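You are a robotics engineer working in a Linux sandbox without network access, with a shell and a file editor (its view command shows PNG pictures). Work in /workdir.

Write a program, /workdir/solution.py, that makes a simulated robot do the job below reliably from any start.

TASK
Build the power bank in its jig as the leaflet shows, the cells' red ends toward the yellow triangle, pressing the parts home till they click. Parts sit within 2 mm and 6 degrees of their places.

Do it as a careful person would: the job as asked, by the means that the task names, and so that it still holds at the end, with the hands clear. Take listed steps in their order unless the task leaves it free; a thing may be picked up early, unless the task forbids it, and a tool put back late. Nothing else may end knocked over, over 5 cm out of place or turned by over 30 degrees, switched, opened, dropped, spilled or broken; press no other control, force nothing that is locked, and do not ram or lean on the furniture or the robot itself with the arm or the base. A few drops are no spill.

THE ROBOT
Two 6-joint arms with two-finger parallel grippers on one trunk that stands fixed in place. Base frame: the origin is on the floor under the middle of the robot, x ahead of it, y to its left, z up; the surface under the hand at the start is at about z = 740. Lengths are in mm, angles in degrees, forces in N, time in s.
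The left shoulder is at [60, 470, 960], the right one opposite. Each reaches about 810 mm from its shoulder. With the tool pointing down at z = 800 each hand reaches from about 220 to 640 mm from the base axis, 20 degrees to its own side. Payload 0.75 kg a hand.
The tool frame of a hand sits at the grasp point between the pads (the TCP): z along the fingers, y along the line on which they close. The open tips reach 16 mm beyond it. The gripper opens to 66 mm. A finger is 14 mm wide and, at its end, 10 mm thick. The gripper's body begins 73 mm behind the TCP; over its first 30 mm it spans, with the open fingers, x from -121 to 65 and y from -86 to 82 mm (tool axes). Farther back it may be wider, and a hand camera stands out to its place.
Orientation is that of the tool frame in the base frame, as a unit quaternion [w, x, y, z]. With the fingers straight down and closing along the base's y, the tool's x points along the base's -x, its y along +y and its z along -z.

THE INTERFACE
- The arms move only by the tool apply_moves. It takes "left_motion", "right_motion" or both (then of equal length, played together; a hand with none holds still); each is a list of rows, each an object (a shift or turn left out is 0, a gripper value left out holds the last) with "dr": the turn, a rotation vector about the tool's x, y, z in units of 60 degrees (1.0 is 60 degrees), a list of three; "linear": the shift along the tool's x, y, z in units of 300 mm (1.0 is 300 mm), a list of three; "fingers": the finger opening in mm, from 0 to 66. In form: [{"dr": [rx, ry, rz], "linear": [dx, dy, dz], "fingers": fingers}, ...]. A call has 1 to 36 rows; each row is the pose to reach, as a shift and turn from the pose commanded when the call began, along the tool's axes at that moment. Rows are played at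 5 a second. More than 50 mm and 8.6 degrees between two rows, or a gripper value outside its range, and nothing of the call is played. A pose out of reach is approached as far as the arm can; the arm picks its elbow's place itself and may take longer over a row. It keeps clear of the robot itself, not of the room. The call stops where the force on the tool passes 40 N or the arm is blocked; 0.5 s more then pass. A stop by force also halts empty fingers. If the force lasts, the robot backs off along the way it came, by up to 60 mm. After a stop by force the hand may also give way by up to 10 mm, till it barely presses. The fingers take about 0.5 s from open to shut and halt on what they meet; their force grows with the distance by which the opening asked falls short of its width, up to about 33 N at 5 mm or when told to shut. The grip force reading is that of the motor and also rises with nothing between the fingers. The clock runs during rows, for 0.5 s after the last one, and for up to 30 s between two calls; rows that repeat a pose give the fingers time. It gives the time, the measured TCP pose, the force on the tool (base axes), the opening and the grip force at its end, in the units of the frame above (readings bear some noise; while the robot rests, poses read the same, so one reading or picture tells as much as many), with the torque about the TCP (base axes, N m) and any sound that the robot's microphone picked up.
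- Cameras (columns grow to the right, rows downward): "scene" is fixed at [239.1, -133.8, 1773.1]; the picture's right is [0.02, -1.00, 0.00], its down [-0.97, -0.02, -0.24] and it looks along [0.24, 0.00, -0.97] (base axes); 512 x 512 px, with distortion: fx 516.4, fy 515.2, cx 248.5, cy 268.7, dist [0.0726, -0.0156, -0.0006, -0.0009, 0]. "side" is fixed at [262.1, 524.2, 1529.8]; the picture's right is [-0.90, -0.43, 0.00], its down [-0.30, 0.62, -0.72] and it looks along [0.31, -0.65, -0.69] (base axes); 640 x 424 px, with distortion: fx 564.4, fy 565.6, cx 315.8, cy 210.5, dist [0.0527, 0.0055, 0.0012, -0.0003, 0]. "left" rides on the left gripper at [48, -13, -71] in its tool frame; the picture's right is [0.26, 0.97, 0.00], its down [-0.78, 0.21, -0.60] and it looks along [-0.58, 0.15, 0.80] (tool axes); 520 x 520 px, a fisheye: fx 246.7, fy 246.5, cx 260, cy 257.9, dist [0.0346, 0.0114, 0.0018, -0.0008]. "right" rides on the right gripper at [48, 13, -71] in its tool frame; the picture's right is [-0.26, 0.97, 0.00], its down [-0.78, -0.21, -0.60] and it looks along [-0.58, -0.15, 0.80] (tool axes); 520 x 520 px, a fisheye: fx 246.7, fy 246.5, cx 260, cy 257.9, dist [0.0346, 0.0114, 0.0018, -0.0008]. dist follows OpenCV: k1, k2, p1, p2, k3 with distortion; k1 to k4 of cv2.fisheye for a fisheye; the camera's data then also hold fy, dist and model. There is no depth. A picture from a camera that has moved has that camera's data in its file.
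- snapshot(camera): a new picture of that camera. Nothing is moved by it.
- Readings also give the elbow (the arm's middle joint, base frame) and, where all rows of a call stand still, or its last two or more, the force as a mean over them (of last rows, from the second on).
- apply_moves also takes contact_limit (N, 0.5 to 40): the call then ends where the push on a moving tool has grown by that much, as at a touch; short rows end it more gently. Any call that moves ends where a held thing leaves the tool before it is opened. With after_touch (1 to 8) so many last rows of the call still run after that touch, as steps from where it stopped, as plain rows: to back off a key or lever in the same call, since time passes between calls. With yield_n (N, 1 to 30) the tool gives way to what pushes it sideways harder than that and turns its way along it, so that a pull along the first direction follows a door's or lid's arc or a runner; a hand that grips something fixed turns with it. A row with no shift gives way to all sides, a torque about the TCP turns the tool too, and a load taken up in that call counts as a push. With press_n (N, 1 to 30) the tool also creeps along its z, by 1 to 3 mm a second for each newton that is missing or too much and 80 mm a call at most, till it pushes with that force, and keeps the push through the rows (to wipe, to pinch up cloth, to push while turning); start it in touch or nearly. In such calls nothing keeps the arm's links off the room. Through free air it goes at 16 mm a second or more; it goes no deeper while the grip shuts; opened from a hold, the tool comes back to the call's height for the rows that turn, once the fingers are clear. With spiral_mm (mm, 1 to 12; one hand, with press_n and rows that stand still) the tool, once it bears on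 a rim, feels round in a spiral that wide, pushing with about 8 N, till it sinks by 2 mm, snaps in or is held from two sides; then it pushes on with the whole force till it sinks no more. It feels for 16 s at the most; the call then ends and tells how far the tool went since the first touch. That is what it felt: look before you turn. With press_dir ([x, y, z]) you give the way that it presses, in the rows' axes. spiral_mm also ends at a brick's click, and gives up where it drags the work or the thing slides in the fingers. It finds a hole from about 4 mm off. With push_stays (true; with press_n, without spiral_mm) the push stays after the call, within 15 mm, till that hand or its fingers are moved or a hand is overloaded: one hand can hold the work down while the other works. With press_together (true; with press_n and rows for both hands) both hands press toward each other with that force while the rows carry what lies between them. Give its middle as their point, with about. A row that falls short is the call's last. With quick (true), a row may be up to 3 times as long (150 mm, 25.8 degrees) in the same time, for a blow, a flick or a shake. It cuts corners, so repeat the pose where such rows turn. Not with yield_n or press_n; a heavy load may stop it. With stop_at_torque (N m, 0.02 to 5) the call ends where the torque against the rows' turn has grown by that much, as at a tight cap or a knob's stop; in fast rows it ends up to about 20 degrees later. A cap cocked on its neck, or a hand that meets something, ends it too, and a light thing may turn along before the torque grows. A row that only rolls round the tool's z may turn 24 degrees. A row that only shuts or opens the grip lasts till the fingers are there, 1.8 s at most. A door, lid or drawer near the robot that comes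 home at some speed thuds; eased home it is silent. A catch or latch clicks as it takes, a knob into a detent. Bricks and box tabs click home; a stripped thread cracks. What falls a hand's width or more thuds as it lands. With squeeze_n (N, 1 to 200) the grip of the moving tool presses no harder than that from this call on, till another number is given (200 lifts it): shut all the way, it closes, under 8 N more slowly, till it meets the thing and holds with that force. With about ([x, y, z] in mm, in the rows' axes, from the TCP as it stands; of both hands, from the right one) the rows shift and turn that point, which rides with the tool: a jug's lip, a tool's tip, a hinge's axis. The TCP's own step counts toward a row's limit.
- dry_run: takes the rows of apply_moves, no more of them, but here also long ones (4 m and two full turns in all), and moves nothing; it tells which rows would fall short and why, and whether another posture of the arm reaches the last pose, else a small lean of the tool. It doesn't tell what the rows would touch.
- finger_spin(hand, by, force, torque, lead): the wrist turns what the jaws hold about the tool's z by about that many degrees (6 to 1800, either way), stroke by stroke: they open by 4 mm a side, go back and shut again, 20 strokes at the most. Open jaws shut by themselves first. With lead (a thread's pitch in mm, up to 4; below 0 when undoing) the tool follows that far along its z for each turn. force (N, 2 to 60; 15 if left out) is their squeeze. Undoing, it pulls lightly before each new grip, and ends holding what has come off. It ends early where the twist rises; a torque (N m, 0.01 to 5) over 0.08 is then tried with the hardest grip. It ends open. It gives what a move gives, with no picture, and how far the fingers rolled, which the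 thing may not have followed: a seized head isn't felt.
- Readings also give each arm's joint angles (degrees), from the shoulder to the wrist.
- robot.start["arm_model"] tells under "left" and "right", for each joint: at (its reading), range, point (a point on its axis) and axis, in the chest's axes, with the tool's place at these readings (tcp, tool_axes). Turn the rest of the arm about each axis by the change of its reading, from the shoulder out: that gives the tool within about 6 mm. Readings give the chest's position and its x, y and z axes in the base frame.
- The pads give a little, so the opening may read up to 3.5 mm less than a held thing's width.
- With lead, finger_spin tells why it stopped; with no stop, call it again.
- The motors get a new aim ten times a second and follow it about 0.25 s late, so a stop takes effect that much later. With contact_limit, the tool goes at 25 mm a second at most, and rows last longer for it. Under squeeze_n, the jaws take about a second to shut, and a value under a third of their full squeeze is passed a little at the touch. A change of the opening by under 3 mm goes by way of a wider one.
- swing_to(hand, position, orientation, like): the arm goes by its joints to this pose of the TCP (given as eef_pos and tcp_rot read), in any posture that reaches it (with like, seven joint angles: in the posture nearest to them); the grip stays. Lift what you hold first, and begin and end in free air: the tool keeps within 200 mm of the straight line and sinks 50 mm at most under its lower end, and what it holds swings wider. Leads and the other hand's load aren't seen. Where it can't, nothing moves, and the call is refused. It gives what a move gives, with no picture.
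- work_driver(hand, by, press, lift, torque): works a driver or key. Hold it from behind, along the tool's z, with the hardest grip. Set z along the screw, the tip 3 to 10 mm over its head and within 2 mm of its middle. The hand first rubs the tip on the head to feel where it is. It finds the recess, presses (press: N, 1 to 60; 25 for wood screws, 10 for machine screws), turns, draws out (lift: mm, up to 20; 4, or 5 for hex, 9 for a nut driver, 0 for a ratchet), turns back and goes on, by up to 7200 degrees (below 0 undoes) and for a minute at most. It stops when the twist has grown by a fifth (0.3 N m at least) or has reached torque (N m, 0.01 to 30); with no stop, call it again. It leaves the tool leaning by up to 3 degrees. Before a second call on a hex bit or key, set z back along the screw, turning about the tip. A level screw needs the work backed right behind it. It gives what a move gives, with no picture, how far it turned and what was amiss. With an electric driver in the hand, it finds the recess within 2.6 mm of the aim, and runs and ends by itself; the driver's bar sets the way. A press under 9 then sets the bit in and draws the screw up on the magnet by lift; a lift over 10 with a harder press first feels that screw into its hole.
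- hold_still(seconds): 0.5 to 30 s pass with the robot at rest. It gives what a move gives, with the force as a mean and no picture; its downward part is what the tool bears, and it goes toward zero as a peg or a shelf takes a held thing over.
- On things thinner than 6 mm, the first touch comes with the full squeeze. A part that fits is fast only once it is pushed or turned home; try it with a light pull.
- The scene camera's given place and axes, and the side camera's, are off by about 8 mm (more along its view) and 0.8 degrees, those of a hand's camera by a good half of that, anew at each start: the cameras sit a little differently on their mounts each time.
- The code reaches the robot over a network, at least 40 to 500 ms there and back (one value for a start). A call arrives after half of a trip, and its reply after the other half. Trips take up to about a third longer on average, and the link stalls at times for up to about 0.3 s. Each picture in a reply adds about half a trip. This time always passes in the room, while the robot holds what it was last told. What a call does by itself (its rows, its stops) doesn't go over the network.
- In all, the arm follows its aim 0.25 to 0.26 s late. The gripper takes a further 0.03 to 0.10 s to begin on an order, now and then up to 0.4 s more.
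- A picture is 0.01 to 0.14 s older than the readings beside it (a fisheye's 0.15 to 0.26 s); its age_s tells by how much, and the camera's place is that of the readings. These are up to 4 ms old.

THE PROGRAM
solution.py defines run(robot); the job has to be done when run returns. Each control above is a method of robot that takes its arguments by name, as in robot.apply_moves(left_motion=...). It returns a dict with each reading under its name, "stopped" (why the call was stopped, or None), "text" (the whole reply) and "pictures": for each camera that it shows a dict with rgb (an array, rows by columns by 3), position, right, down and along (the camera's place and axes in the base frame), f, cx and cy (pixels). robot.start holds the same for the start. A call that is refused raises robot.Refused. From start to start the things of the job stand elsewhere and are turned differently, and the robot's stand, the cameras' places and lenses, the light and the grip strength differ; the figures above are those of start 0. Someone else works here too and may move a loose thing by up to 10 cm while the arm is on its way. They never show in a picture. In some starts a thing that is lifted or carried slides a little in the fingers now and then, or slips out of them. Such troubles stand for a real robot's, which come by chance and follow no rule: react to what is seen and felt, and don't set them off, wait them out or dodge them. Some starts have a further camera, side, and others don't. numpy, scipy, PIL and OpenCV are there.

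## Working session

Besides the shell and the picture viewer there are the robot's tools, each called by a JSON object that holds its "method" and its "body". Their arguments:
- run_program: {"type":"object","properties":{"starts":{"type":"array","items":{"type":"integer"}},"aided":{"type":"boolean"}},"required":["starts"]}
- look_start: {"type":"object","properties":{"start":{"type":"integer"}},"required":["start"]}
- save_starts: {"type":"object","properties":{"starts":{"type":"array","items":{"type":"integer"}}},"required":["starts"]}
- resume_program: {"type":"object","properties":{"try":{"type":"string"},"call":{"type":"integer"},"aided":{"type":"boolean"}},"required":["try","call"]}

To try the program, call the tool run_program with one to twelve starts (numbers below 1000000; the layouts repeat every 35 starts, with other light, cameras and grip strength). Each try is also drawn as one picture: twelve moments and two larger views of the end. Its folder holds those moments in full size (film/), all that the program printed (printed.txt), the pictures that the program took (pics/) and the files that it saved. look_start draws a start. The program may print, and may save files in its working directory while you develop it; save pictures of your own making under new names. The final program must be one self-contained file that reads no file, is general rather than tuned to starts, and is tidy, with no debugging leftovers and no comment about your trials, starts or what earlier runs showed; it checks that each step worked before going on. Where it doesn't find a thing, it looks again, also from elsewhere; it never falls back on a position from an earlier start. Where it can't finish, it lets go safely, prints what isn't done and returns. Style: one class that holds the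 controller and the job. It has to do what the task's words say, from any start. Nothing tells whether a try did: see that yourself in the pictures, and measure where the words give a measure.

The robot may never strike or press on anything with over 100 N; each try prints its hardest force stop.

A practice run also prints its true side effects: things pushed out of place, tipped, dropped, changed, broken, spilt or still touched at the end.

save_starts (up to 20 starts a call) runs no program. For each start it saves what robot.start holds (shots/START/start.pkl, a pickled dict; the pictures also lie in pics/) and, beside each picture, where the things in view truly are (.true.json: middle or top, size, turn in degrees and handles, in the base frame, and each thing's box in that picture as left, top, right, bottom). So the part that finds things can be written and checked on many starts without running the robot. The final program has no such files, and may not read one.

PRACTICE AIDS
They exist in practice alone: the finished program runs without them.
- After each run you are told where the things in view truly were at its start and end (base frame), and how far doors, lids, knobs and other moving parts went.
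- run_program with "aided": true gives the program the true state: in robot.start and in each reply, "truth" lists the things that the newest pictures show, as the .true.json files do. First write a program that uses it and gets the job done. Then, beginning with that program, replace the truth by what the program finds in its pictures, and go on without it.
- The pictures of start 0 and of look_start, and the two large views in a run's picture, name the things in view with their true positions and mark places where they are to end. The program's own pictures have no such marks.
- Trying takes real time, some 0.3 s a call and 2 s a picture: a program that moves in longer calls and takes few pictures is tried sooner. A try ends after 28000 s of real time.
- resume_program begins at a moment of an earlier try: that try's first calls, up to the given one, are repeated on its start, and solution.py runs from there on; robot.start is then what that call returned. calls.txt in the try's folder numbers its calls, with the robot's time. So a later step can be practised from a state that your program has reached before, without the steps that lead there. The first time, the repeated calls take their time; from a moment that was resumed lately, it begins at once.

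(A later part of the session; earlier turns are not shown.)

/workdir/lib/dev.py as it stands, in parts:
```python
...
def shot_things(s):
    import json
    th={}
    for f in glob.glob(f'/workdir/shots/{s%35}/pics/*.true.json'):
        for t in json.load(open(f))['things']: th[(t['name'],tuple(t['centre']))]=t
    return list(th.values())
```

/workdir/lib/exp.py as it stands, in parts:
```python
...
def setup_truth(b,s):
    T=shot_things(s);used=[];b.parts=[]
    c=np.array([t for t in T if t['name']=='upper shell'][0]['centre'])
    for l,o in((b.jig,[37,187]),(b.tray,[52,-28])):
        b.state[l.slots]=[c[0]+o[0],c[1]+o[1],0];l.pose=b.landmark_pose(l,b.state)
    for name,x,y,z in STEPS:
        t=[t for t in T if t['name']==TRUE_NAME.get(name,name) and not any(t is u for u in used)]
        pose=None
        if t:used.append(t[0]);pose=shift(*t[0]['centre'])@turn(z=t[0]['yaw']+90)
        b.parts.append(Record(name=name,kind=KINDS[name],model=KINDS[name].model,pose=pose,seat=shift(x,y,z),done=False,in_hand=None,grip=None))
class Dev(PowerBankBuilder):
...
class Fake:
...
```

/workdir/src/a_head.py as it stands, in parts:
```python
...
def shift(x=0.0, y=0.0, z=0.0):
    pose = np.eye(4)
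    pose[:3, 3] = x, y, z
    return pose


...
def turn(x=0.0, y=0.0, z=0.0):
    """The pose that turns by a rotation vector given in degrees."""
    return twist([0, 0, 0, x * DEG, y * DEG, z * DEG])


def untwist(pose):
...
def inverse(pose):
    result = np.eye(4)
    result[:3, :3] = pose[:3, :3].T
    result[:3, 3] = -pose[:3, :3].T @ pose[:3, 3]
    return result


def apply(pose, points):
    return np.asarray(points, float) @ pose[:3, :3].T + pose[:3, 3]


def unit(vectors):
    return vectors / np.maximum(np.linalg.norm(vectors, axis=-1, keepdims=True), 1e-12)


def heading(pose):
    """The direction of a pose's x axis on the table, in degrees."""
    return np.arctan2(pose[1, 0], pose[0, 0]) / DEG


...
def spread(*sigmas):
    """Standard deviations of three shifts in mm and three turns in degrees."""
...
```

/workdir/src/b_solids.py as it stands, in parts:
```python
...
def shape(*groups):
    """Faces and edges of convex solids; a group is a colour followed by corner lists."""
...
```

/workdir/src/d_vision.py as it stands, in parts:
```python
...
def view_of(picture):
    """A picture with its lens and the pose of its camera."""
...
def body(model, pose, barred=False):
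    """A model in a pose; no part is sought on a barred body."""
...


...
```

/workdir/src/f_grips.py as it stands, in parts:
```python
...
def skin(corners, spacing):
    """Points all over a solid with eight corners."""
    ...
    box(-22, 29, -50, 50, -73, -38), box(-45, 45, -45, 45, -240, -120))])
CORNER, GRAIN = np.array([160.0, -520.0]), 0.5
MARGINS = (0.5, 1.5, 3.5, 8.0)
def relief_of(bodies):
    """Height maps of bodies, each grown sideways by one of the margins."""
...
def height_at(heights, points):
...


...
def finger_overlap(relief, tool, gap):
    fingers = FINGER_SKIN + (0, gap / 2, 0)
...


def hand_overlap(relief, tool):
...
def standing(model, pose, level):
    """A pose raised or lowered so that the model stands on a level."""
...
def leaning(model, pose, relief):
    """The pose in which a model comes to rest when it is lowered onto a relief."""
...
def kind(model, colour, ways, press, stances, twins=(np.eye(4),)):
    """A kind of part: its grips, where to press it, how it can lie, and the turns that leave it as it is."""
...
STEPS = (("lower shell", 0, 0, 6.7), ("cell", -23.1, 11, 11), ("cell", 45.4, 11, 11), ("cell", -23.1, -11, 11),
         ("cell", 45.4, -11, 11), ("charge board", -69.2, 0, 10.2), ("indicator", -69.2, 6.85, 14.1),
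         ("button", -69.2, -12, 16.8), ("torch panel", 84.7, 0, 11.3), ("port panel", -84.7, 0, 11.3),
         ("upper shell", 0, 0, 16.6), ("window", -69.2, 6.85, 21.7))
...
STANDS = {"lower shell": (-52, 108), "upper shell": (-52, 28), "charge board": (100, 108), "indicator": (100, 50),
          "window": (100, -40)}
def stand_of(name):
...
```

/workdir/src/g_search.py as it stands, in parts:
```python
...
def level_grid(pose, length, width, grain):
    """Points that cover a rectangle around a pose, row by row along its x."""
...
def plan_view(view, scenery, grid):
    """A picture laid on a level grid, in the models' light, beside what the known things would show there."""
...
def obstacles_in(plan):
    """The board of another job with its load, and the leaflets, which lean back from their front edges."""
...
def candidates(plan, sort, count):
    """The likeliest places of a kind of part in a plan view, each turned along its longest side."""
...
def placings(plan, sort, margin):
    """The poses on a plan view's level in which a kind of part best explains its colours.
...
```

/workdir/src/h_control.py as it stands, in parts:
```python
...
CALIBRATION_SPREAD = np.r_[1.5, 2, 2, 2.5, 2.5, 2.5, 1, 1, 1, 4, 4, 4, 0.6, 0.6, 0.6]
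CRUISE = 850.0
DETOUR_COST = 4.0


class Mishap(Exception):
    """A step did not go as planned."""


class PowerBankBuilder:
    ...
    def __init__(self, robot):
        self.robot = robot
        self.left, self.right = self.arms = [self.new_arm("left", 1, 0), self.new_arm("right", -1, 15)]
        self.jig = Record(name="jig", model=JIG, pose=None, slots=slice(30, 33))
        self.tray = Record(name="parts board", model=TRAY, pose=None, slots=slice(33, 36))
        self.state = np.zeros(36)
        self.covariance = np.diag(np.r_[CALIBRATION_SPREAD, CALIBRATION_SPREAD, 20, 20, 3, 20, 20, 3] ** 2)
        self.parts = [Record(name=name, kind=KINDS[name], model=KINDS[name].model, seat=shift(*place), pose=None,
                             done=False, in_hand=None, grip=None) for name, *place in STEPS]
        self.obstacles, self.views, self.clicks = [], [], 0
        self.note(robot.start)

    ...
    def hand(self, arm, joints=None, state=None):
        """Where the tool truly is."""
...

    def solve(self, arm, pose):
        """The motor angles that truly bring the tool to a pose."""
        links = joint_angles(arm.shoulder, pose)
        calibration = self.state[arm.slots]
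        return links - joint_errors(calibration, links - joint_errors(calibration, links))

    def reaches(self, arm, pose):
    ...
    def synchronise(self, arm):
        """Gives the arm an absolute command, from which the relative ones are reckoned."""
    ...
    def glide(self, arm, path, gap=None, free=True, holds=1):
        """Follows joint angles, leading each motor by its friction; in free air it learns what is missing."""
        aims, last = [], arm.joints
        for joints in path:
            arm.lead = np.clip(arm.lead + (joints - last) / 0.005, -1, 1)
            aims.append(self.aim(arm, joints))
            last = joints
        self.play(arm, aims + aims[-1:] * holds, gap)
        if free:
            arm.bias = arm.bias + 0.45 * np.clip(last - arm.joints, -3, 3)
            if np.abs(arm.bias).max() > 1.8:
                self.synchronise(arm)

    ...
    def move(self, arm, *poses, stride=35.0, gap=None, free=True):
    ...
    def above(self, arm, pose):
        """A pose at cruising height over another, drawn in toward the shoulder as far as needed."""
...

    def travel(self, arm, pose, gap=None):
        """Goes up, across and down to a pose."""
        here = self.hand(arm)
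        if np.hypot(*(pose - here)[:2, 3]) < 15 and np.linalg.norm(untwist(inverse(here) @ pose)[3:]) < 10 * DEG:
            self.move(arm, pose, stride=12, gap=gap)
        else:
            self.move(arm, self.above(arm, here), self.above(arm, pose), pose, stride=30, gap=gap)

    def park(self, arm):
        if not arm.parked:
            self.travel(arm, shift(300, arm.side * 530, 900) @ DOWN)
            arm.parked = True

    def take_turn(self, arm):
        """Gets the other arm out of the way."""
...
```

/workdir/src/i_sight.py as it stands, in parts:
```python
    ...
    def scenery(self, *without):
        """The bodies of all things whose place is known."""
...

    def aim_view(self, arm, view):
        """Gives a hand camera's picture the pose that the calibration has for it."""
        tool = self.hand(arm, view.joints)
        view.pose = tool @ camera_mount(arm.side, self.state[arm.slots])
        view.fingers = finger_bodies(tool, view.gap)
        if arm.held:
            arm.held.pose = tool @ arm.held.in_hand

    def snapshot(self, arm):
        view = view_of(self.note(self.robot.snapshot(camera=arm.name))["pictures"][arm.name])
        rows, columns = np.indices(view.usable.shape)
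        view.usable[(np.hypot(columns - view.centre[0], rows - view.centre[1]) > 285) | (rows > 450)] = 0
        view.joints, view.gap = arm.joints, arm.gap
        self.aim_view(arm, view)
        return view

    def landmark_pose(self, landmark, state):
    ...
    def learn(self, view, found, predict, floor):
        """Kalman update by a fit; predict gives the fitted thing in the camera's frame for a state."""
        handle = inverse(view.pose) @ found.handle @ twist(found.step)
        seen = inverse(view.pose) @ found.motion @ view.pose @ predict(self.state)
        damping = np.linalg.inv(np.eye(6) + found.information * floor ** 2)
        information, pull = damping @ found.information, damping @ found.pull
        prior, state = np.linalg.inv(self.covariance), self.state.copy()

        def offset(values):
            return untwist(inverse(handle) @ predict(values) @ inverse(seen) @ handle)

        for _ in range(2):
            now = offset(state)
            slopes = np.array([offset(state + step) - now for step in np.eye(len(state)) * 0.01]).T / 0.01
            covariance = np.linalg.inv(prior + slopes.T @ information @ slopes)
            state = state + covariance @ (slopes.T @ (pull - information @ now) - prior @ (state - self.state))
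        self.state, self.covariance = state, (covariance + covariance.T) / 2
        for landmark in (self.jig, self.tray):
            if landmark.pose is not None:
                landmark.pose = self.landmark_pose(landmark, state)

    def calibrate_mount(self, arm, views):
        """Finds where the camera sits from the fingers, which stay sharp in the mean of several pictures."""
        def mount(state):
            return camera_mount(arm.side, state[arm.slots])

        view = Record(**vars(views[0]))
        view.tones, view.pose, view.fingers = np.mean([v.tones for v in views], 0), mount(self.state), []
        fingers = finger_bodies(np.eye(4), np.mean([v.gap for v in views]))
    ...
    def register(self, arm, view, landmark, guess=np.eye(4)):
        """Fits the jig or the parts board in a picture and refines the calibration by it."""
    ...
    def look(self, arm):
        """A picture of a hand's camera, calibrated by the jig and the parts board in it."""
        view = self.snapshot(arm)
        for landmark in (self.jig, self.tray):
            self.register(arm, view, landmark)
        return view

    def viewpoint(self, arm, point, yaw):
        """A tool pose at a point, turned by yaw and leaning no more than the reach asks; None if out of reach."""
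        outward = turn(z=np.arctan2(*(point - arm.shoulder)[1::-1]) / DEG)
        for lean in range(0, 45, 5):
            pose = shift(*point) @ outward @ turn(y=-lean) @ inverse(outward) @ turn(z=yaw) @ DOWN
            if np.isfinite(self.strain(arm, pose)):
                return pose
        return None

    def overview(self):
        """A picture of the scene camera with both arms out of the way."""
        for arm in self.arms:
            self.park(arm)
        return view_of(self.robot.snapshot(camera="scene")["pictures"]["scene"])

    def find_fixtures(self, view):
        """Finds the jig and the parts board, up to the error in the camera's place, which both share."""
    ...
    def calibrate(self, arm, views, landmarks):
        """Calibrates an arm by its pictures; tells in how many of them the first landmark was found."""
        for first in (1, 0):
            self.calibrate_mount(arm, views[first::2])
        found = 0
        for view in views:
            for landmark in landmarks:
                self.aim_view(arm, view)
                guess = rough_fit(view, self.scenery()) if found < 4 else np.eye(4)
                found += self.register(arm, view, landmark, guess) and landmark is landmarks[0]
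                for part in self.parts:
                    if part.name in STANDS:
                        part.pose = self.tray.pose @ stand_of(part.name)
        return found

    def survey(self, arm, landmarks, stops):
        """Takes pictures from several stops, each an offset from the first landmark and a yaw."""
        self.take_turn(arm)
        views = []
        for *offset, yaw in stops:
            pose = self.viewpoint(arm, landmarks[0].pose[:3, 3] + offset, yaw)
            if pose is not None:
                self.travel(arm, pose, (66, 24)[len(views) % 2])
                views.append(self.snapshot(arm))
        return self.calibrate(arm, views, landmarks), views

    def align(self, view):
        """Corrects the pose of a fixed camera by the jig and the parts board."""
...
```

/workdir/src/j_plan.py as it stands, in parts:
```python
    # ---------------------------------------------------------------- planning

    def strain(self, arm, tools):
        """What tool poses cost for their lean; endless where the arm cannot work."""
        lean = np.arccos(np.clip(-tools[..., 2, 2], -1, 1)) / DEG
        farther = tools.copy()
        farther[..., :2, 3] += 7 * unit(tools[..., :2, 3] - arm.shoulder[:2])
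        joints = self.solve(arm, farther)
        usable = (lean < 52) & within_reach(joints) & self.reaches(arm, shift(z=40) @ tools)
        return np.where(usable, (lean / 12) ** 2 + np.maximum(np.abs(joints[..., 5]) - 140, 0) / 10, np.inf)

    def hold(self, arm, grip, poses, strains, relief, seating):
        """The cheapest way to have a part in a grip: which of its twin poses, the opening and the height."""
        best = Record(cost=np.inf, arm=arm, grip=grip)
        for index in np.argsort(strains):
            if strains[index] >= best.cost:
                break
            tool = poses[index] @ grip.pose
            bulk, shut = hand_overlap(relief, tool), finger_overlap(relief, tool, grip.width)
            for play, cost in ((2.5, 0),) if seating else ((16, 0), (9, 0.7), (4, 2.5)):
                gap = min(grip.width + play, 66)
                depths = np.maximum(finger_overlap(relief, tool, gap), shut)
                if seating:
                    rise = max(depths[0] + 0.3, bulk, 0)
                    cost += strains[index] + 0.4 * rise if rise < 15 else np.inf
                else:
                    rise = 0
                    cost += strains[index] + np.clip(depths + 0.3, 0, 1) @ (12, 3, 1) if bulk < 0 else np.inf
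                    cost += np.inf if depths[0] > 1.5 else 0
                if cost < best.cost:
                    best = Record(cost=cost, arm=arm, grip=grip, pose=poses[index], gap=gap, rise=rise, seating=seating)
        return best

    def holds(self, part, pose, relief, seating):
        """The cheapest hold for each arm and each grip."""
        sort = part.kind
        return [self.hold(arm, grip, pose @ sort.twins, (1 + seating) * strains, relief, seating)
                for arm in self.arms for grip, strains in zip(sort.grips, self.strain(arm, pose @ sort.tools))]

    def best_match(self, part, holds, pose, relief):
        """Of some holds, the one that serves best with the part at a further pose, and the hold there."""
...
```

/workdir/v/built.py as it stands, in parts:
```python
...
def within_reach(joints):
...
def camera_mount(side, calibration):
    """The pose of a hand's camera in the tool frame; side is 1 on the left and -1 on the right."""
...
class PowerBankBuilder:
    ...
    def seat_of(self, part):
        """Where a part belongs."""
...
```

```bash
cd /workdir && python3 - <<'EOF'
def sub(path, old, new, count=1):
    s=open(path).read(); assert old in s, (path, old[:60]); open(path,'w').write(s.replace(old,new,count))
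H='src/h_control.py'
sub(H,'''CRUISE = 850.0
DETOUR_COST = 4.0
''','''CRUISE = 835.0
DETOUR_COST = 4.0
GOOD_MATCH, POOR_MATCH = 0.65, 0.45

# Where each arm takes the pictures that calibrate it: offsets from the jig or the parts board, and a yaw.
LEFT_STOPS = ((0, -20, 170, 0), (-60, 0, 90, -90), (0, 20, 80, -170), (-80, -60, 130, 70), (40, 0, 80, 0), (-50, 0, 70, -30))
RIGHT_STOPS = ((-40, -40, 190, 0), (-100, -100, 100, 90), (80, -120, 100, 170), (-100, 60, 130, -70), (60, -60, 90, 0),
               (-120, -120, 80, 30))
''')
sub(H,'''done=False, in_hand=None, grip=None) for name, *place in STEPS]
        self.obstacles, self.views, self.clicks = [], [], 0''','''last_seen=None, done=False, in_hand=None, grip=None) for name, *place in STEPS]
        self.obstacles, self.clicks = [], 0''')
sub(H,'''        self.play(arm, aims + aims[-1:] * holds, gap)''','''        self.play(arm, aims + aims[-1:] * holds, gap)''')
sub(H,'''    def travel(self, arm, pose, gap=None):
        """Goes up, across and down to a pose."""
        here = self.hand(arm)
        if np.hypot(*(pose - here)[:2, 3]) < 15 and np.linalg.norm(untwist(inverse(here) @ pose)[3:]) < 10 * DEG:
            self.move(arm, pose, stride=12, gap=gap)
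        else:
            self.move(arm, self.above(arm, here), self.above(arm, pose), pose, stride=30, gap=gap)

    def park(self, arm):
        if not arm.parked:
            self.travel(arm, shift(300, arm.side * 530, 900) @ DOWN)
            arm.parked = True
''','''    def way_out(self, arm, pose):
        """The poses that lead up from a pose, and back from the leaflets to where the hand can turn."""
        raised = self.above(arm, pose)
        limit = min([thing.model.low[0] - 100 for thing in self.obstacles if thing.model.high[2] > CRUISE], default=np.inf)
        drawn = shift(min(limit - raised[0, 3], 0)) @ raised
        return [raised, drawn] if raised[0, 3] > limit + 5 and self.reaches(arm, drawn) else [raised]

    def travel(self, arm, pose, gap=None):
        """Goes up, across and down to a pose."""
        here = self.hand(arm)
        if np.hypot(*(pose - here)[:2, 3]) < 15 and np.linalg.norm(untwist(inverse(here) @ pose)[3:]) < 10 * DEG:
            self.move(arm, pose, stride=12, gap=gap)
        else:
            self.move(arm, *self.way_out(arm, here), *self.way_out(arm, pose)[::-1], pose, stride=30, gap=gap)

    def park(self, arm):
        if not arm.parked:
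            self.travel(arm, shift(300, arm.side * 600, 900) @ DOWN)
            arm.parked = True
''')
I='src/i_sight.py'
sub(I,'''        self.state, self.covariance = state, (covariance + covariance.T) / 2
        for landmark in (self.jig, self.tray):
            if landmark.pose is not None:
                landmark.pose = self.landmark_pose(landmark, state)
''','''        self.state, self.covariance = state, (covariance + covariance.T) / 2
        self.place_landmarks()

    def place_landmarks(self):
        """Puts the jig and the parts board where the calibration has them; the parts go along."""
        for landmark in (self.jig, self.tray):
            pose = self.landmark_pose(landmark, self.state)
            for part in self.parts:
                if part.pose is not None and part.done == (landmark is self.jig):
                    part.pose = pose @ inverse(landmark.pose) @ part.pose
            landmark.pose = pose
''')
sub(I,'''        view = self.snapshot(arm)
        for landmark in (self.jig, self.tray):
            self.register(arm, view, landmark)
        return view
''','''        self.place_landmarks()
        view = self.snapshot(arm)
        for landmark in (self.jig, self.tray):
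            self.register(arm, view, landmark)
        return view
''')
sub(I,'''    def aim_view(self, arm, view):
        """Gives a hand camera's picture the pose that the calibration has for it."""
        tool = self.hand(arm, view.joints)
''','''    def aim_view(self, view):
        """Gives a hand camera's picture the pose that the calibration has for it."""
        arm = view.arm
        tool = self.hand(arm, view.joints)
''')
sub(I,"view.joints, view.gap = arm.joints, arm.gap","view.arm, view.joints, view.gap = arm, arm.joints, arm.gap")
s=open(I).read().replace('self.aim_view(arm, view)','self.aim_view(view)');open(I,'w').write(s)
sub(I,'''    def viewpoint(self, arm, point, yaw):
        """A tool pose at a point, turned by yaw and leaning no more than the reach asks; None if out of reach."""''','''    def viewpoint(self, arm, point, yaw, offset=(0, 0, 0)):
        """A tool pose that has a point at an offset, turned by yaw and leaning no more than the reach asks."""''')
sub(I,"@ turn(z=yaw) @ DOWN\n            if np.isfinite","@ turn(z=yaw) @ DOWN\n            pose = pose @ inverse(shift(*offset))\n            if np.isfinite")
sub(I,'''                found += self.register(arm, view, landmark, guess) and landmark is landmarks[0]
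                for part in self.parts:
                    if part.name in STANDS:
                        part.pose = self.tray.pose @ stand_of(part.name)
        return found
''','''                found += self.register(arm, view, landmark, guess) and landmark is landmarks[0]
        return found
''')
sub(I,'''        """Takes pictures from several stops, each an offset from the first landmark and a yaw."""
        self.take_turn(arm)
        views = []
        for *offset, yaw in stops:
            pose = self.viewpoint(arm, landmarks[0].pose[:3, 3] + offset, yaw)
            if pose is not None:
                self.travel(arm, pose, (66, 24)[len(views) % 2])
                views.append(self.snapshot(arm))
        return self.calibrate(arm, views, landmarks), views
''','''        """Calibrates an arm from several stops, each an offset from the first landmark and a yaw."""
        self.take_turn(arm)
        for turned in (0, 25):
            views = []
            for *offset, yaw in stops:
                pose = self.viewpoint(arm, landmarks[0].pose[:3, 3] + offset, yaw - np.sign(yaw + 1) * turned)
                if pose is not None:
                    self.travel(arm, pose, (66, 24)[len(views) % 2])
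                    views.append(self.snapshot(arm))
            if len(views) > 1 and self.calibrate(arm, views, landmarks) > 2:
                return
        raise Mishap(f"the {arm.name} camera does not find the {landmarks[0].name}")
''')
s=open(I).read()
s+='''
    def map_obstacles(self, view):
        self.obstacles = []
        grid = level_grid(shift(self.tray.pose[0, 3] + 130, self.tray.pose[1, 3], TABLE + 2), 580, 1100, 2)
        self.obstacles = obstacles_in(plan_view(view, self.scenery(), grid))

    def prepare(self):
        """Finds the jig and the parts board, calibrates both arms and maps what stands around."""
        for arm in self.arms:
            self.synchronise(arm)
        view = self.overview()
        try:
            self.find_fixtures(view)
        except Mishap:
            view = self.overview("side")
            self.find_fixtures(view)
        self.map_obstacles(view)
        self.survey(self.left, (self.jig, self.tray), LEFT_STOPS)
        self.survey(self.right, (self.tray, self.jig), RIGHT_STOPS)
        self.align(view)
        self.map_obstacles(view)

    # ----------------------------------------------------------- finding parts

    def lookouts(self, place):
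        """Two arms with tool poses from which to see a place from different sides, best across its x axis."""
        point, relief, options = place[:3, 3], relief_of(self.scenery()), []
        for arm, yaw in product(self.arms, range(0, 360, 30)):
            pose = self.viewpoint(arm, point, yaw, (-15, 0, 45))
            if pose is not None:
                rise = max(finger_overlap(relief, pose, 66)[2] + 12, hand_overlap(relief, pose) + 10, 0)
                pose = shift(z=rise) @ pose
                sight = unit((pose @ camera_mount(arm.side, self.state[arm.slots]))[:3, 3] - point)
                cost = 0.15 * self.strain(arm, pose) + rise / 20 + 0.3 * arm.parked + abs(self.solve(arm, pose)[5] - arm.joints[5]) / 1000
                options.append(Record(arm=arm, pose=pose, sight=sight, cost=cost))
        options = [option for option in options if np.isfinite(option.cost)]

        def cost_of(pair):
            first, second = pair
            between = first.sight - second.sight
            return (1.1 * first.cost + second.cost + 2 * (first.arm is not second.arm)
                    - 3 * abs(between @ place[:3, 0]) - 3 * np.linalg.norm(between))

        return min(product(options, options), key=cost_of, default=())

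    def locate(self, part, views, place):
        """The best fit of a part near a place, whichever way it lies there; its last pose is favoured."""
        model, others = part.model, self.scenery(part)
        relief, size = relief_of(others), np.linalg.norm(model.high - model.low)
        level, grain = height_at(relief[0], place[:3, 3]), max(0.8, size / 70)
        grid = level_grid(shift(*place[:2, 3], min(level, TABLE + 45)), size + 75, size + 75, grain)
        plan = plan_view(views[0], others, grid)
        guesses = [(1.15, pose) for pose in (part.last_seen, self.seat_of(part))
                   if pose is not None and np.hypot(*(pose - place)[:2, 3]) < 25]
        for pose in placings(plan, part.kind, int(25 / grain)):
            sight = pose[:3, 3] - plan.origin
            rise = min(height_at(relief[0], pose[:3, 3]), TABLE + 45) - grid[0, 0, 2]
            pose = shift(*(sight * rise / sight[2])) @ pose
            tilted, weight = leaning(model, pose, relief), 0.85 if pose[2, 2] < -0.5 else 1
            guesses += [(weight, pose)] + [(weight, tilted)] * int(np.abs(apply(tilted - pose, model.corners)).max() > 2)
        best = Record(merit=-np.inf, score=0.0, pose=None)
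        for weight, pose in guesses:
            found = fit(views, [body(model, pose)], others, shift(*pose[:3, 3]), spread(3, 3, 1.5, 3, 3, 5), 4, (7, 4, 3, 2))
            merit = (weight * found.score - 0.4) * np.sqrt(found.count)
            if merit > best.merit:
                best = Record(merit=merit, score=found.score, pose=found.motion @ pose)
        return best

    def inspect(self, part, place):
        """Looks at a place from two sides and fits a part there."""
        views = []
        for lookout in self.lookouts(place):
            self.take_turn(lookout.arm)
            self.travel(lookout.arm, lookout.pose, 66)
            views.append(self.look(lookout.arm))
        for view in views:
            self.aim_view(view)
        return self.locate(part, views, place) if views else Record(merit=-np.inf, score=0.0, pose=None)

    def places_for(self, part, view):
        """The places in a picture where a part may lie."""
        grid = level_grid(shift(self.tray.pose[0, 3] + 110, self.tray.pose[1, 3] + 50, TABLE + 11), 600, 760, 1.5)
        return [spot.pose for spot in candidates(plan_view(view, self.scenery(part), grid), part.kind, 3)]

    def searched_places(self, part, view):
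        """Where to look for a part: where it was, then where the scene camera and the hands see something like it."""
        if part.last_seen is not None:
            yield part.last_seen
        yield from self.places_for(part, view or self.overview())
        for arm, landmark in ((self.right, self.tray), (self.left, self.jig)):
            for ahead in (-60, 100):
                pose = self.viewpoint(arm, landmark.pose[:3, 3] + (ahead, 0, 200), 0)
                if pose is not None:
                    self.take_turn(arm)
                    self.travel(arm, pose, 66)
                    yield from self.places_for(part, self.look(arm))[:2]

    def find(self, part, view=None):
        part.pose, best, tried = None, Record(merit=-np.inf, score=0.0, pose=None), []
        for place in self.searched_places(part, view):
            if all(np.hypot(*(place - other)[:2, 3]) > 12 for other in tried):
                tried.append(place)
                best = max(best, self.inspect(part, place), key=lambda found: found.score)
            if best.score > (GOOD_MATCH if len(tried) < 3 else POOR_MATCH):
                break
        if best.score < POOR_MATCH:
            raise Mishap(f"the {part.name} is not to be found")
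        part.pose = part.last_seen = best.pose

    def take_stock(self):
        """Looks over the table and finds the loose parts that are not where they were thought to be."""
        view = self.overview()
        loose = [part for part in self.parts if not part.done]
        for part in loose:
            if part.pose is not None:
                plan = plan_view(view, self.scenery(part), level_grid(shift(*part.pose[:3, 3]), 260, 260, 1.5))
                spots = candidates(plan, part.kind, 6)
                if all(np.hypot(*(spot.pose - part.pose)[:2, 3]) > 8 for spot in spots):
                    self.lose(part)
        for part in sorted(loose, key=lambda part: -np.prod(part.model.high - part.model.low)):
            if part.pose is None:
                self.find(part, view)

    def lose(self, part):
        """Forgets where a part is, except as the first place to look."""
        if part.pose is not None:
            part.pose, part.last_seen = None, part.pose

'''
s=s.replace('''    def overview(self):
        """A picture of the scene camera with both arms out of the way."""
        for arm in self.arms:
            self.park(arm)
        return view_of(self.robot.snapshot(camera="scene")["pictures"]["scene"])
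''','''    def overview(self, camera="scene"):
        """A picture of a fixed camera with both arms out of the way."""
        if camera not in self.robot.start["pictures"]:
            raise Mishap(f"there is no {camera} camera")
        for arm in self.arms:
            self.park(arm)
        view = view_of(self.robot.snapshot(camera=camera)["pictures"][camera])
        if self.calibrated:
            self.align(view)
        return view
''').replace('''        self.align(view)
        self.map_obstacles(view)
''','''        self.calibrated = True
        self.map_obstacles(self.overview())
''')
open(I,'w').write(s)
sub(H,"self.obstacles, self.clicks = [], 0","self.obstacles, self.calibrated, self.clicks = [], False, 0")

open('src/j_plan.py','w').write('''    # ---------------------------------------------------------------- planning

    def strain(self, arm, tools):
        """What tool poses cost for their lean; endless where the arm cannot work."""
        shape_, tools = tools.shape[:-2], tools.reshape(-1, 4, 4)
        lean = np.arccos(np.clip(-tools[:, 2, 2], -1, 1)) / DEG
        chosen = np.flatnonzero((lean < 52) & ((tools[:, 2] @ HAND_ENDS.T).min(1) > TABLE + 4))
        farther = tools[chosen]
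        farther[:, :2, 3] += 7 * unit(farther[:, :2, 3] - arm.shoulder[:2])
        joints = self.solve(arm, farther)
        usable = within_reach(joints) & self.reaches(arm, shift(z=40) @ tools[chosen])
        costs = np.full(len(tools), np.inf)
        costs[chosen[usable]] = ((lean[chosen] / 12) ** 2 + np.maximum(np.abs(joints[:, 5]) - 140, 0) / 10)[usable]
        return costs.reshape(shape_)

    def hold(self, arm, grip, poses, strains, relief, seating):
        """The cheapest way to have a part in a grip: which of its twin poses, the opening and the height."""
        best = Record(cost=np.inf)
        for index in np.argsort(strains):
            if strains[index] >= best.cost:
                break
            tool = poses[index] @ grip.pose
            bulk, shut = hand_overlap(relief, tool), finger_overlap(relief, tool, grip.width)
            for play, cost in ((2.5, 0),) if seating else ((16, 0), (9, 0.7), (4, 2.5)):
                gap = min(grip.width + play, 66)
                depths = np.maximum(finger_overlap(relief, tool, gap), shut)
                if seating:
                    rise = max(depths[0] + 0.3, bulk, 0)
                    cost += strains[index] + 0.4 * rise if rise < 15 else np.inf
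                else:
                    rise = 0
                    cost += strains[index] + np.clip(depths + 0.3, 0, 1) @ (12, 3, 1) if bulk < 0 else np.inf
                    cost += np.inf if depths[0] > 1.5 else 0
                if cost < best.cost:
                    best = Record(cost=cost, arm=arm, grip=grip, pose=poses[index], gap=gap, rise=rise, seating=seating)
        return best

    def free_spots(self, part, relief, stances):
        """Poses in which a part can be set down on level ground between the arms."""
        heights, model = relief[2][::4, ::4], part.model
        x, y = CORNER[:, None, None] + 4 * GRAIN * np.indices(heights.shape)
        room = sum(cv2.distanceTransform((np.abs(heights - level) < 0.3).astype(np.uint8), cv2.DIST_L2, 5)
                   for level in (TABLE, TABLE + 5)) * 4 * GRAIN
        room = np.minimum(room, x - self.tray.pose[0, 3] + TRAY.high[0])
        beyond = np.max([np.hypot(x - arm.shoulder[0], y - arm.shoulder[1]) for arm in self.arms], 0) - 575
        cost = np.where(room > 7, (np.maximum(beyond, 0) / 40) ** 2 + np.maximum(25 - room, 0) / 6, np.inf)
        foot, spots = skin(model.corners, 2.5), []
        for index in range(14):
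            cell = np.unravel_index(cost.argmin(), cost.shape)
            cost[np.hypot(x - x[cell], y - y[cell]) < (16 if index < 8 else 70)] = np.inf
            for stance, yaw in product(stances, range(0, 360, 30)):
                pose = standing(model, shift(x[cell], y[cell]) @ turn(z=yaw) @ stance, heights[cell])
                points = apply(pose, foot)
                if height_at(relief[2], points).max() - 0.3 < heights[cell] < height_at(relief[0], points).min() + 0.3:
                    spots.append(pose)
        return spots

    def route(self, part, spots, relief):
        """The cost and the first two holds of the cheapest way to a part's seat, by way of any of some spots.

        The costs of taking the part at each place, and of leaving it there, begin as bounds
        and are worked out only where the cheapest route leads.
        """
        sort, holder = part.kind, self.holder(part)
        grips_ = sort.grips + [part.grip] * bool(holder)
        ways, places = list(product(self.arms, grips_)), [part.pose, self.seat_of(part)] + spots
        tilts = (0, 9, -9) if len(sort.stances) > 2 else (0,)
        twins, upright = np.vstack([sort.twins @ turn(y=tilt) for tilt in tilts]), len(sort.twins)
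        tools = twins @ np.array([grip.pose for grip in grips_])[:, None]
        strains = np.array([np.vstack([self.strain(arm, place @ tools) for arm in self.arms]) for place in places])
        strains[1] *= 2
        strains[..., upright:] += 6
        strains[:2, :, upright:] = np.inf
        shares = np.array([grip.cost / 2 for _, grip in ways])
        costs = np.array([strains[..., :upright].min(2), strains.min(2)]) + shares
        costs[0, 1] = costs[1, 0] = np.inf
        holds = {}
        if holder:
            way = (self.arms.index(holder) + 1) * len(grips_) - 1
            costs[0, 0], holds[0, 0, way] = np.where(np.arange(len(ways)) == way, 0, np.inf), None
        for _ in range(1500):
            total, steps = cheapest_route(*costs)
            fresh = [step for step in steps if step not in holds]
            if not fresh:
                return Record(cost=total, holds=[holds[step] for step in steps[:2]],
                              least=costs[0, 0].min() + costs[1, 1].min() + DETOUR_COST)
            for leaving, place, way in fresh:
                count = len(twins) if leaving else upright
                hold = self.hold(*ways[way], places[place] @ twins, strains[place, way, :count], relief, place == 1)
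                hold.place = places[place]
                holds[leaving, place, way], costs[leaving, place, way] = hold, hold.cost + shares[way]
        return Record(cost=np.inf, holds=[], least=np.inf)

    def plan(self, part):
        """The holds at both ends of a part's next move: to its seat, or to a spot from which it is seated better."""
        relief = relief_of(self.scenery(part))
        best = self.route(part, [], relief)
        if not best.cost < best.least + DETOUR_COST:
            stances = part.kind.stances if part.pose[2, 2] < 0.7 and len(part.kind.stances) > 2 else part.kind.stances[:1]
            best = min(best, self.route(part, self.free_spots(part, relief, stances), relief), key=lambda route: route.cost)
        if not best.holds:
            raise Mishap(f"there is no way to bring the {part.name} to its place")
        return best.holds

''')
sub('src/f_grips.py','CORNER, GRAIN =','HAND_ENDS = np.array([(-121, 0, -73, 1), (65, 0, -62, 1)])\nCORNER, GRAIN =')
sub(H,'''class Mishap(Exception):''','''def cheapest_route(taking, leaving):
    """The cost and the steps of the cheapest way from place 0 to place 1.

    The arguments hold a cost for each place and each way to hold. A step tells whether
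    the part is left or taken, at which place, and in which way.
    """
    rest = np.where(np.arange(len(taking)) == 1, 0, np.inf)
    for _ in range(4):
        onward = (leaving + rest[:, None]).min(0) + DETOUR_COST
        rest = (taking + onward).min(1)
        rest[1] = 0
    steps, place = [], 0
    while place != 1 and np.isfinite(rest[place]):
        way = (taking[place] + onward).argmin()
        goal = (leaving[:, way] + rest).argmin()
        steps, place = steps + [(0, place, way), (1, goal, way)], goal
    return rest[0], steps


class Mishap(Exception):''')
sub(H,'''    def solve(self, arm, pose):''','''    def holder(self, part):
        return next((arm for arm in self.arms if arm.held is part), None)

    def solve(self, arm, pose):''')
sub('src/j_plan.py',"(self.arms.index(holder) + 1) * len(grips_) - 1","(1 + (holder is self.right)) * len(grips_) - 1")
EOF
cat > plantest.py <<'EOF'
from lib.exp import *
def desc(p):
    if not p:return None
    a,b=p;lean=lambda h:np.arccos(-(h.pose@h.grip.pose)[2,2])/DEG
    return '%s w%g g%.1f take %s leave %.1f lean %.0f rise %.1f %s'%(b.arm.name,b.grip.width,b.grip.cost,'%.1f lean %.0f gap %g'%(a.cost,lean(a),a.gap) if a else '-',b.cost,lean(b),b.rise,'SEAT' if b.seating else (b.place[:3,3].round(),round(heading(b.place)),'up%.1f'%b.place[2,2]))
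if __name__=='__main__':
 for s in map(int,sys.argv[1:]):
  r=Fake(s);b=Dev(r);setup_truth(b,s);print('start',s,b.jig.pose[:2,3])
  for part in b.parts:
    if part.pose is None:print('  ',part.name,'UNKNOWN');continue
    for k in range(5):
        t=time.time()
        try:p=b.plan(part)
        except Mishap as e:p=None
        print('  ',part.name,desc(p),'%.1fs'%(time.time()-t),flush=True)
        if not p:break
        part.pose=p[1].place
        if p[1].seating:break
    part.pose=b.seat_of(part);part.done=True
EOF
./py -c "
from lib.dev import *
for s in (2,4,24,25,11,5):
    for t in shot_things(s):
        if t['name'] in ('torch panel','port panel','power button','lower shell'):print(s,{k:v for k,v in t.items() if k not in('box','handles')})
" | cut -c1-220
```

```text
2 {'name': 'lower shell', 'centre': [328.0, -57.0, 760.0], 'size': [48.0, 176.0, 14.0], 'yaw': -90.0, 'tilt': 0, 'foot_top_z': [753.0, 766.0]}
2 {'name': 'port panel', 'centre': [546.0, -244.0, 752.0], 'size': [39.0, 6.0, 19.0], 'yaw': 175.0, 'tilt': 8, 'foot_top_z': [740.0, 764.0]}
2 {'name': 'torch panel', 'centre': [342.0, -322.0, 743.0], 'size': [39.0, 6.0, 19.0], 'yaw': 10.0, 'tilt': 90, 'foot_top_z': [740.0, 746.0]}
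4 {'name': 'lower shell', 'centre': [428.0, -57.0, 760.0], 'size': [48.0, 176.0, 14.0], 'yaw': -90.0, 'tilt': 0, 'foot_top_z': [753.0, 766.0]}
4 {'name': 'power button', 'centre': [566.0, -277.0, 752.0], 'size': [9.0, 9.0, 15.0], 'yaw': 73.0, 'tilt': 0, 'foot_top_z': [745.0, 760.0]}
4 {'name': 'port panel', 'centre': [380.0, -326.0, 749.0], 'size': [39.0, 6.0, 19.0], 'yaw': -5.0, 'tilt': 0, 'foot_top_z': [740.0, 759.0]}
4 {'name': 'torch panel', 'centre': [642.0, -257.0, 746.0], 'size': [39.0, 6.0, 19.0], 'yaw': 40.0, 'tilt': 96, 'foot_top_z': [740.0, 752.0]}
24 {'name': 'lower shell', 'centre': [328.0, 43.0, 760.0], 'size': [48.0, 176.0, 14.0], 'yaw': -90.0, 'tilt': 0, 'foot_top_z': [753.0, 766.0]}
24 {'name': 'power button', 'centre': [425.0, -191.0, 752.0], 'size': [9.0, 9.0, 15.0], 'yaw': 71.0, 'tilt': 0, 'foot_top_z': [745.0, 760.0]}
24 {'name': 'port panel', 'centre': [271.0, -262.0, 749.0], 'size': [39.0, 6.0, 19.0], 'yaw': -29.0, 'tilt': 0, 'foot_top_z': [740.0, 759.0]}
24 {'name': 'torch panel', 'centre': [547.0, -147.0, 744.0], 'size': [39.0, 6.0, 19.0], 'yaw': 120.0, 'tilt': 90, 'foot_top_z': [740.0, 749.0]}
25 {'name': 'lower shell', 'centre': [328.0, 93.0, 760.0], 'size': [48.0, 176.0, 14.0], 'yaw': -90.0, 'tilt': 0, 'foot_top_z': [753.0, 766.0]}
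25 {'name': 'power button', 'centre': [539.0, -141.0, 744.0], 'size': [9.0, 9.0, 15.0], 'yaw': -98.0, 'tilt': 90, 'foot_top_z': [739.0, 750.0]}
25 {'name': 'port panel', 'centre': [360.0, -167.0, 746.0], 'size': [39.0, 6.0, 19.0], 'yaw': -51.0, 'tilt': 96, 'foot_top_z': [740.0, 752.0]}
25 {'name': 'torch panel', 'centre': [236.0, -119.0, 754.0], 'size': [39.0, 6.0, 19.0], 'yaw': -103.0, 'tilt': 0, 'foot_top_z': [745.0, 764.0]}
11 {'name': 'lower shell', 'centre': [332.0, 113.0, 758.0], 'size': [48.0, 176.0, 14.0], 'yaw': 92.0, 'tilt': 24, 'foot_top_z': [741.0, 775.0]}
11 {'name': 'power button', 'centre': [561.0, -130.0, 747.0], 'size': [9.0, 9.0, 15.0], 'yaw': 37.0, 'tilt': 0, 'foot_top_z': [740.0, 755.0]}
11 {'name': 'port panel', 'centre': [573.0, 170.0, 749.0], 'size': [39.0, 6.0, 19.0], 'yaw': -29.0, 'tilt': 0, 'foot_top_z': [740.0, 759.0]}
11 {'name': 'torch panel', 'centre': [425.0, -74.0, 754.0], 'size': [39.0, 6.0, 19.0], 'yaw': 93.0, 'tilt': 0, 'foot_top_z': [745.0, 764.0]}
5 {'name': 'lower shell', 'centre': [535.0, 143.0, 751.0], 'size': [48.0, 176.0, 14.0], 'yaw': 3.0, 'tilt': 6, 'foot_top_z': [740.0, 761.0]}
5 {'name': 'power button', 'centre': [573.0, 29.0, 747.0], 'size': [9.0, 9.0, 15.0], 'yaw': -30.0, 'tilt': 0, 'foot_top_z': [740.0, 755.0]}
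5 {'name': 'port panel', 'centre': [375.0, -194.0, 749.0], 'size': [39.0, 6.0, 19.0], 'yaw': -154.0, 'tilt': 0, 'foot_top_z': [740.0, 759.0]}
5 {'name': 'torch panel', 'centre': [326.0, -206.0, 749.0], 'size': [39.0, 6.0, 19.0], 'yaw': 110.0, 'tilt': 0, 'foot_top_z': [740.0, 759.0]}
```

```bash
cd /workdir && python3 - <<'EOF'
s=open('lib/exp.py').read()
s=s.replace("pose=shift(*t[0]['centre'])@turn(z=t[0]['yaw']+90)\n","pose=shift(*t[0]['centre'])@turn(z=t[0]['yaw']+90)@turn(y=t[0]['tilt']*(t[0]['tilt']>45))\n")
s=s.replace("seat=shift(x,y,z),done=False,","seat=shift(x,y,z),last_seen=None,done=False,")
open('lib/exp.py','w').write(s)
EOF
(timeout 500 ./py plantest.py 2 4 24 25 > v/p1.txt 2>&1 &) ; timeout 500 ./py plantest.py 5 11 17 31 > v/p2.txt 2>&1; sleep 5; cat v/p1.txt | grep -v "^   cell.*SEAT"
```

```text
start 2 [365.  50.]
   lower shell left w47.8 g1.0 take 0.0 lean 0 gap 63.8 leave 0.0 lean 0 rise 0.0 SEAT 0.2s
   charge board right w40 g0.0 take 0.4 lean 8 gap 56 leave 3.4 lean 8 rise 6.3 SEAT 0.1s
   indicator right w20 g0.0 take 0.0 lean 0 gap 36 leave 0.0 lean 0 rise 0.0 SEAT 0.1s
   button UNKNOWN
   torch panel right w38.7 g4.0 take 8.0 lean 34 gap 54.7 leave 21.3 lean 47 rise 0.0 (array([240.,  38., 749.]), 0, 'up1.0') 1.4s
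   torch panel left w6 g0.0 take 0.0 lean 0 gap 22 leave 1.4 lean 0 rise 3.5 SEAT 0.1s
   port panel right w6 g0.0 take 0.0 lean 0 gap 22 leave 1.0 lean 0 rise 2.6 SEAT 0.1s
   upper shell right w47.8 g1.0 take 0.4 lean 8 gap 63.8 leave 0.9 lean 8 rise 0.0 SEAT 0.1s
   window right w17 g0.0 take 0.0 lean 0 gap 33 leave 0.4 lean 0 rise 1.0 SEAT 0.1s
start 4 [465.  50.]
   lower shell left w47.8 g4.0 take 4.0 lean 24 gap 63.8 leave 8.0 lean 24 rise 0.0 SEAT 0.3s
   cell right w18 g0.7 take 0.0 lean 0 gap 34 leave 0.0 lean 0 rise 0.0 (array([346.,  -8., 749.]), 180, 'up1.0') 1.3s
   cell None 0.8s
   cell right w18 g0.7 take 0.0 lean 0 gap 34 leave 0.0 lean 0 rise 0.0 (array([346.,  -8., 749.]), 0, 'up1.0') 1.7s
   charge board None 0.4s
   indicator right w20 g0.0 take 4.0 lean 24 gap 36 leave 4.0 lean 24 rise 0.0 (array([346.,  -8., 745.]), 90, 'up1.0') 0.9s
   indicator left w20 g0.0 take 0.0 lean 0 gap 36 leave 0.0 lean 0 rise 0.0 SEAT 0.1s
   button right w9 g0.0 take 0.0 lean 0 gap 25 leave 0.0 lean 0 rise 0.0 (array([346.,  -8., 748.]), 0, 'up1.0') 1.8s
   button left w9 g0.0 take 0.0 lean 0 gap 25 leave 0.0 lean 0 rise 0.0 SEAT 0.2s
   torch panel None 0.9s
   port panel right w6 g0.0 take 0.0 lean 0 gap 22 leave 0.0 lean 0 rise 0.0 (array([346.,  -8., 749.]), 60, 'up1.0') 0.6s
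   port panel left w38.7 g3.0 take 0.0 lean 0 gap 54.7 leave 0.0 lean 0 rise 0.0 SEAT 0.1s
   upper shell right w47.8 g4.0 take 7.1 lean 32 gap 63.8 leave 14.7 lean 32 rise 1.1 SEAT 0.3s
   window right w17 g0.0 take 0.0 lean 0 gap 33 leave 0.0 lean 0 rise 0.0 (array([346.,  -8., 742.]), 0, 'up1.0') 0.5s
   window left w17 g0.0 take 0.0 lean 0 gap 33 leave 0.4 lean 0 rise 1.0 SEAT 0.1s
start 24 [365. 150.]
   lower shell left w47.8 g0.0 take 0.0 lean 0 gap 63.8 leave 0.0 lean 0 rise 0.0 SEAT 0.1s
   cell None 0.5s
   cell right w18 g0.0 take 0.4 lean 8 gap 34 leave 0.9 lean 11 rise 0.0 (array([430.,  12., 754.]), 90, 'up1.0') 2.8s
   cell right w18 g0.7 take 0.9 lean 11 gap 34 leave 0.4 lean 8 rise 0.0 (array([430.,  12., 754.]), 90, 'up1.0') 1.4s
   charge board left w40 g0.0 take 0.4 lean 8 gap 56 leave 3.4 lean 8 rise 6.3 SEAT 0.1s
   indicator right w20 g0.0 take 1.8 lean 16 gap 36 leave 1.8 lean 16 rise 0.0 (array([250.,   8., 750.]), 90, 'up1.0') 0.9s
   indicator left w20 g0.0 take 0.0 lean 0 gap 36 leave 0.0 lean 0 rise 0.0 SEAT 0.1s
   button right w9 g0.0 take 0.0 lean 0 gap 25 leave 0.0 lean 0 rise 0.0 (array([250.,   8., 752.]), 0, 'up1.0') 2.0s
   button left w9 g0.0 take 0.0 lean 0 gap 25 leave 0.0 lean 0 rise 0.0 SEAT 0.1s
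   torch panel None 1.5s
   port panel right w6 g0.0 take 0.0 lean 0 gap 22 leave 0.0 lean 0 rise 0.0 (array([240.,  22., 754.]), 0, 'up1.0') 1.1s
   port panel left w6 g0.0 take 0.0 lean 0 gap 22 leave 3.0 lean 0 rise 7.6 SEAT 0.2s
   upper shell left w47.8 g0.0 take 0.0 lean 0 gap 63.8 leave 0.0 lean 0 rise 0.0 SEAT 0.1s
   window right w17 g0.0 take 0.0 lean 0 gap 33 leave 0.0 lean 0 rise 0.0 (array([254.,   2., 746.]), 0, 'up1.0') 0.8s
   window left w17 g0.0 take 0.0 lean 0 gap 33 leave 0.4 lean 0 rise 1.0 SEAT 0.1s
start 25 [365. 200.]
   lower shell left w47.8 g0.0 take 0.0 lean 0 gap 63.8 leave 0.0 lean 0 rise 0.0 SEAT 0.1s
   cell None 0.8s
   cell right w18 g0.0 take 0.0 lean 0 gap 34 leave 0.0 lean 0 rise 0.0 (array([322., -74., 754.]), -120, 'up1.0') 1.0s
   cell right w18 g0.0 take 0.0 lean 0 gap 34 leave 0.0 lean 0 rise 0.0 (array([322., -74., 754.]), 60, 'up1.0') 1.1s
   cell right w18 g0.0 take 9.0 lean 36 gap 34 leave 7.1 lean 32 rise 0.0 (array([322., -58., 754.]), 90, 'up1.0') 1.4s
   charge board left w40 g0.0 take 0.0 lean 0 gap 56 leave 2.4 lean 0 rise 6.1 SEAT 0.2s
   indicator left w20 g0.0 take 1.8 lean 16 gap 36 leave 4.0 lean 16 rise 1.0 SEAT 0.1s
   button None 4.2s
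   torch panel right w6 g0.0 take 0.0 lean 0 gap 22 leave 0.0 lean 0 rise 0.0 (array([320., -42., 754.]), 0, 'up1.0') 0.9s
   torch panel left w6 g0.0 take 0.0 lean 0 gap 22 leave 1.4 lean 0 rise 3.5 SEAT 0.1s
```

```bash
cd /workdir && cat v/p2.txt | grep -E "start|None"; ./py -c "
from lib.dev import *
for s in range(35):
    T=shot_things(s);o=[]
    for t in T:
        if t['name'] in ('torch panel','port panel','power button','lithium cell','charge board','charge indicator','indicator window'):
            c=np.array(t['centre']);d=min(np.hypot(c[0]-60,c[1]-y) for y in(470,-470))
            if d>650:o.append('%s(%d,%d,%d) d%d y%d t%d'%(t['name'][:9],*c,d,t['yaw'],t['tilt']))
    print(s,' | '.join(o))
"
```

```text
start 5 [365. 200.]
   cell None 0.7s
start 11 [365. 200.]
start 17 [415.   0.]
   cell None 1.4s
   cell None 1.3s
start 31 [365. 100.]
   cell None 0.5s
0 power but(608,-111,747) d655 y-110 t0
1 lithium c(628,-85,749) d686 y-52 t0 | power but(561,-13,747) d678 y172 t0
2 
3 lithium c(556,-3,752) d681 y-60 t5
4 lithium c(703,-230,749) d686 y-165 t0 | charge bo(580,-57,755) d664 y-90 t0
5 power but(573,29,747) d676 y-30 t0
6 lithium c(629,-112,749) d672 y-103 t0 | port pane(572,-38,749) d669 y-38 t0
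7 torch pan(571,13,749) d685 y153 t0
8 
9 lithium c(602,28,749) d699 y-129 t0 | lithium c(653,-119,749) d689 y-47 t0
10 lithium c(578,52,749) d665 y-127 t0
11 lithium c(597,-86,749) d660 y163 t16
12 lithium c(598,-56,749) d678 y150 t2
13 power but(551,25,747) d662 y156 t0 | torch pan(695,-322,749) d652 y-74 t0
14 power but(580,18,747) d688 y-176 t0
15 port pane(566,-53,749) d655 y-52 t0
16 lithium c(609,-109,749) d657 y-155 t0
17 
18 lithium c(733,-205,749) d723 y-19 t0 | power but(725,-297,747) d687 y-158 t0
19 lithium c(719,-242,749) d697 y-142 t0 | power but(599,67,747) d673 y-59 t0
20 torch pan(687,-169,749) d695 y20 t0
21 torch pan(693,-192,749) d691 y-128 t0
22 lithium c(652,-110,749) d692 y98 t0
23 power but(623,-37,747) d710 y-27 t0 | port pane(675,-201,749) d671 y-21 t0
24 lithium c(559,12,752) d677 y-86 t5
25 lithium c(586,-80,749) d654 y166 t68
26 lithium c(605,52,749) d686 y177 t0 | lithium c(670,-78,749) d725 y112 t0 | port pane(537,2,753) d668 y13 t12
27 
28 power but(711,-302,747) d672 y-51 t0 | port pane(678,-241,749) d659 y6 t0 | torch pan(648,-105,749) d692 y-85 t0
29 lithium c(588,-11,749) d699 y23 t0
30 port pane(711,-212,749) d700 y-146 t0
31 
32 port pane(543,24,752) d657 y157 t9
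33 lithium c(573,-26,749) d678 y172 t0
34 
```

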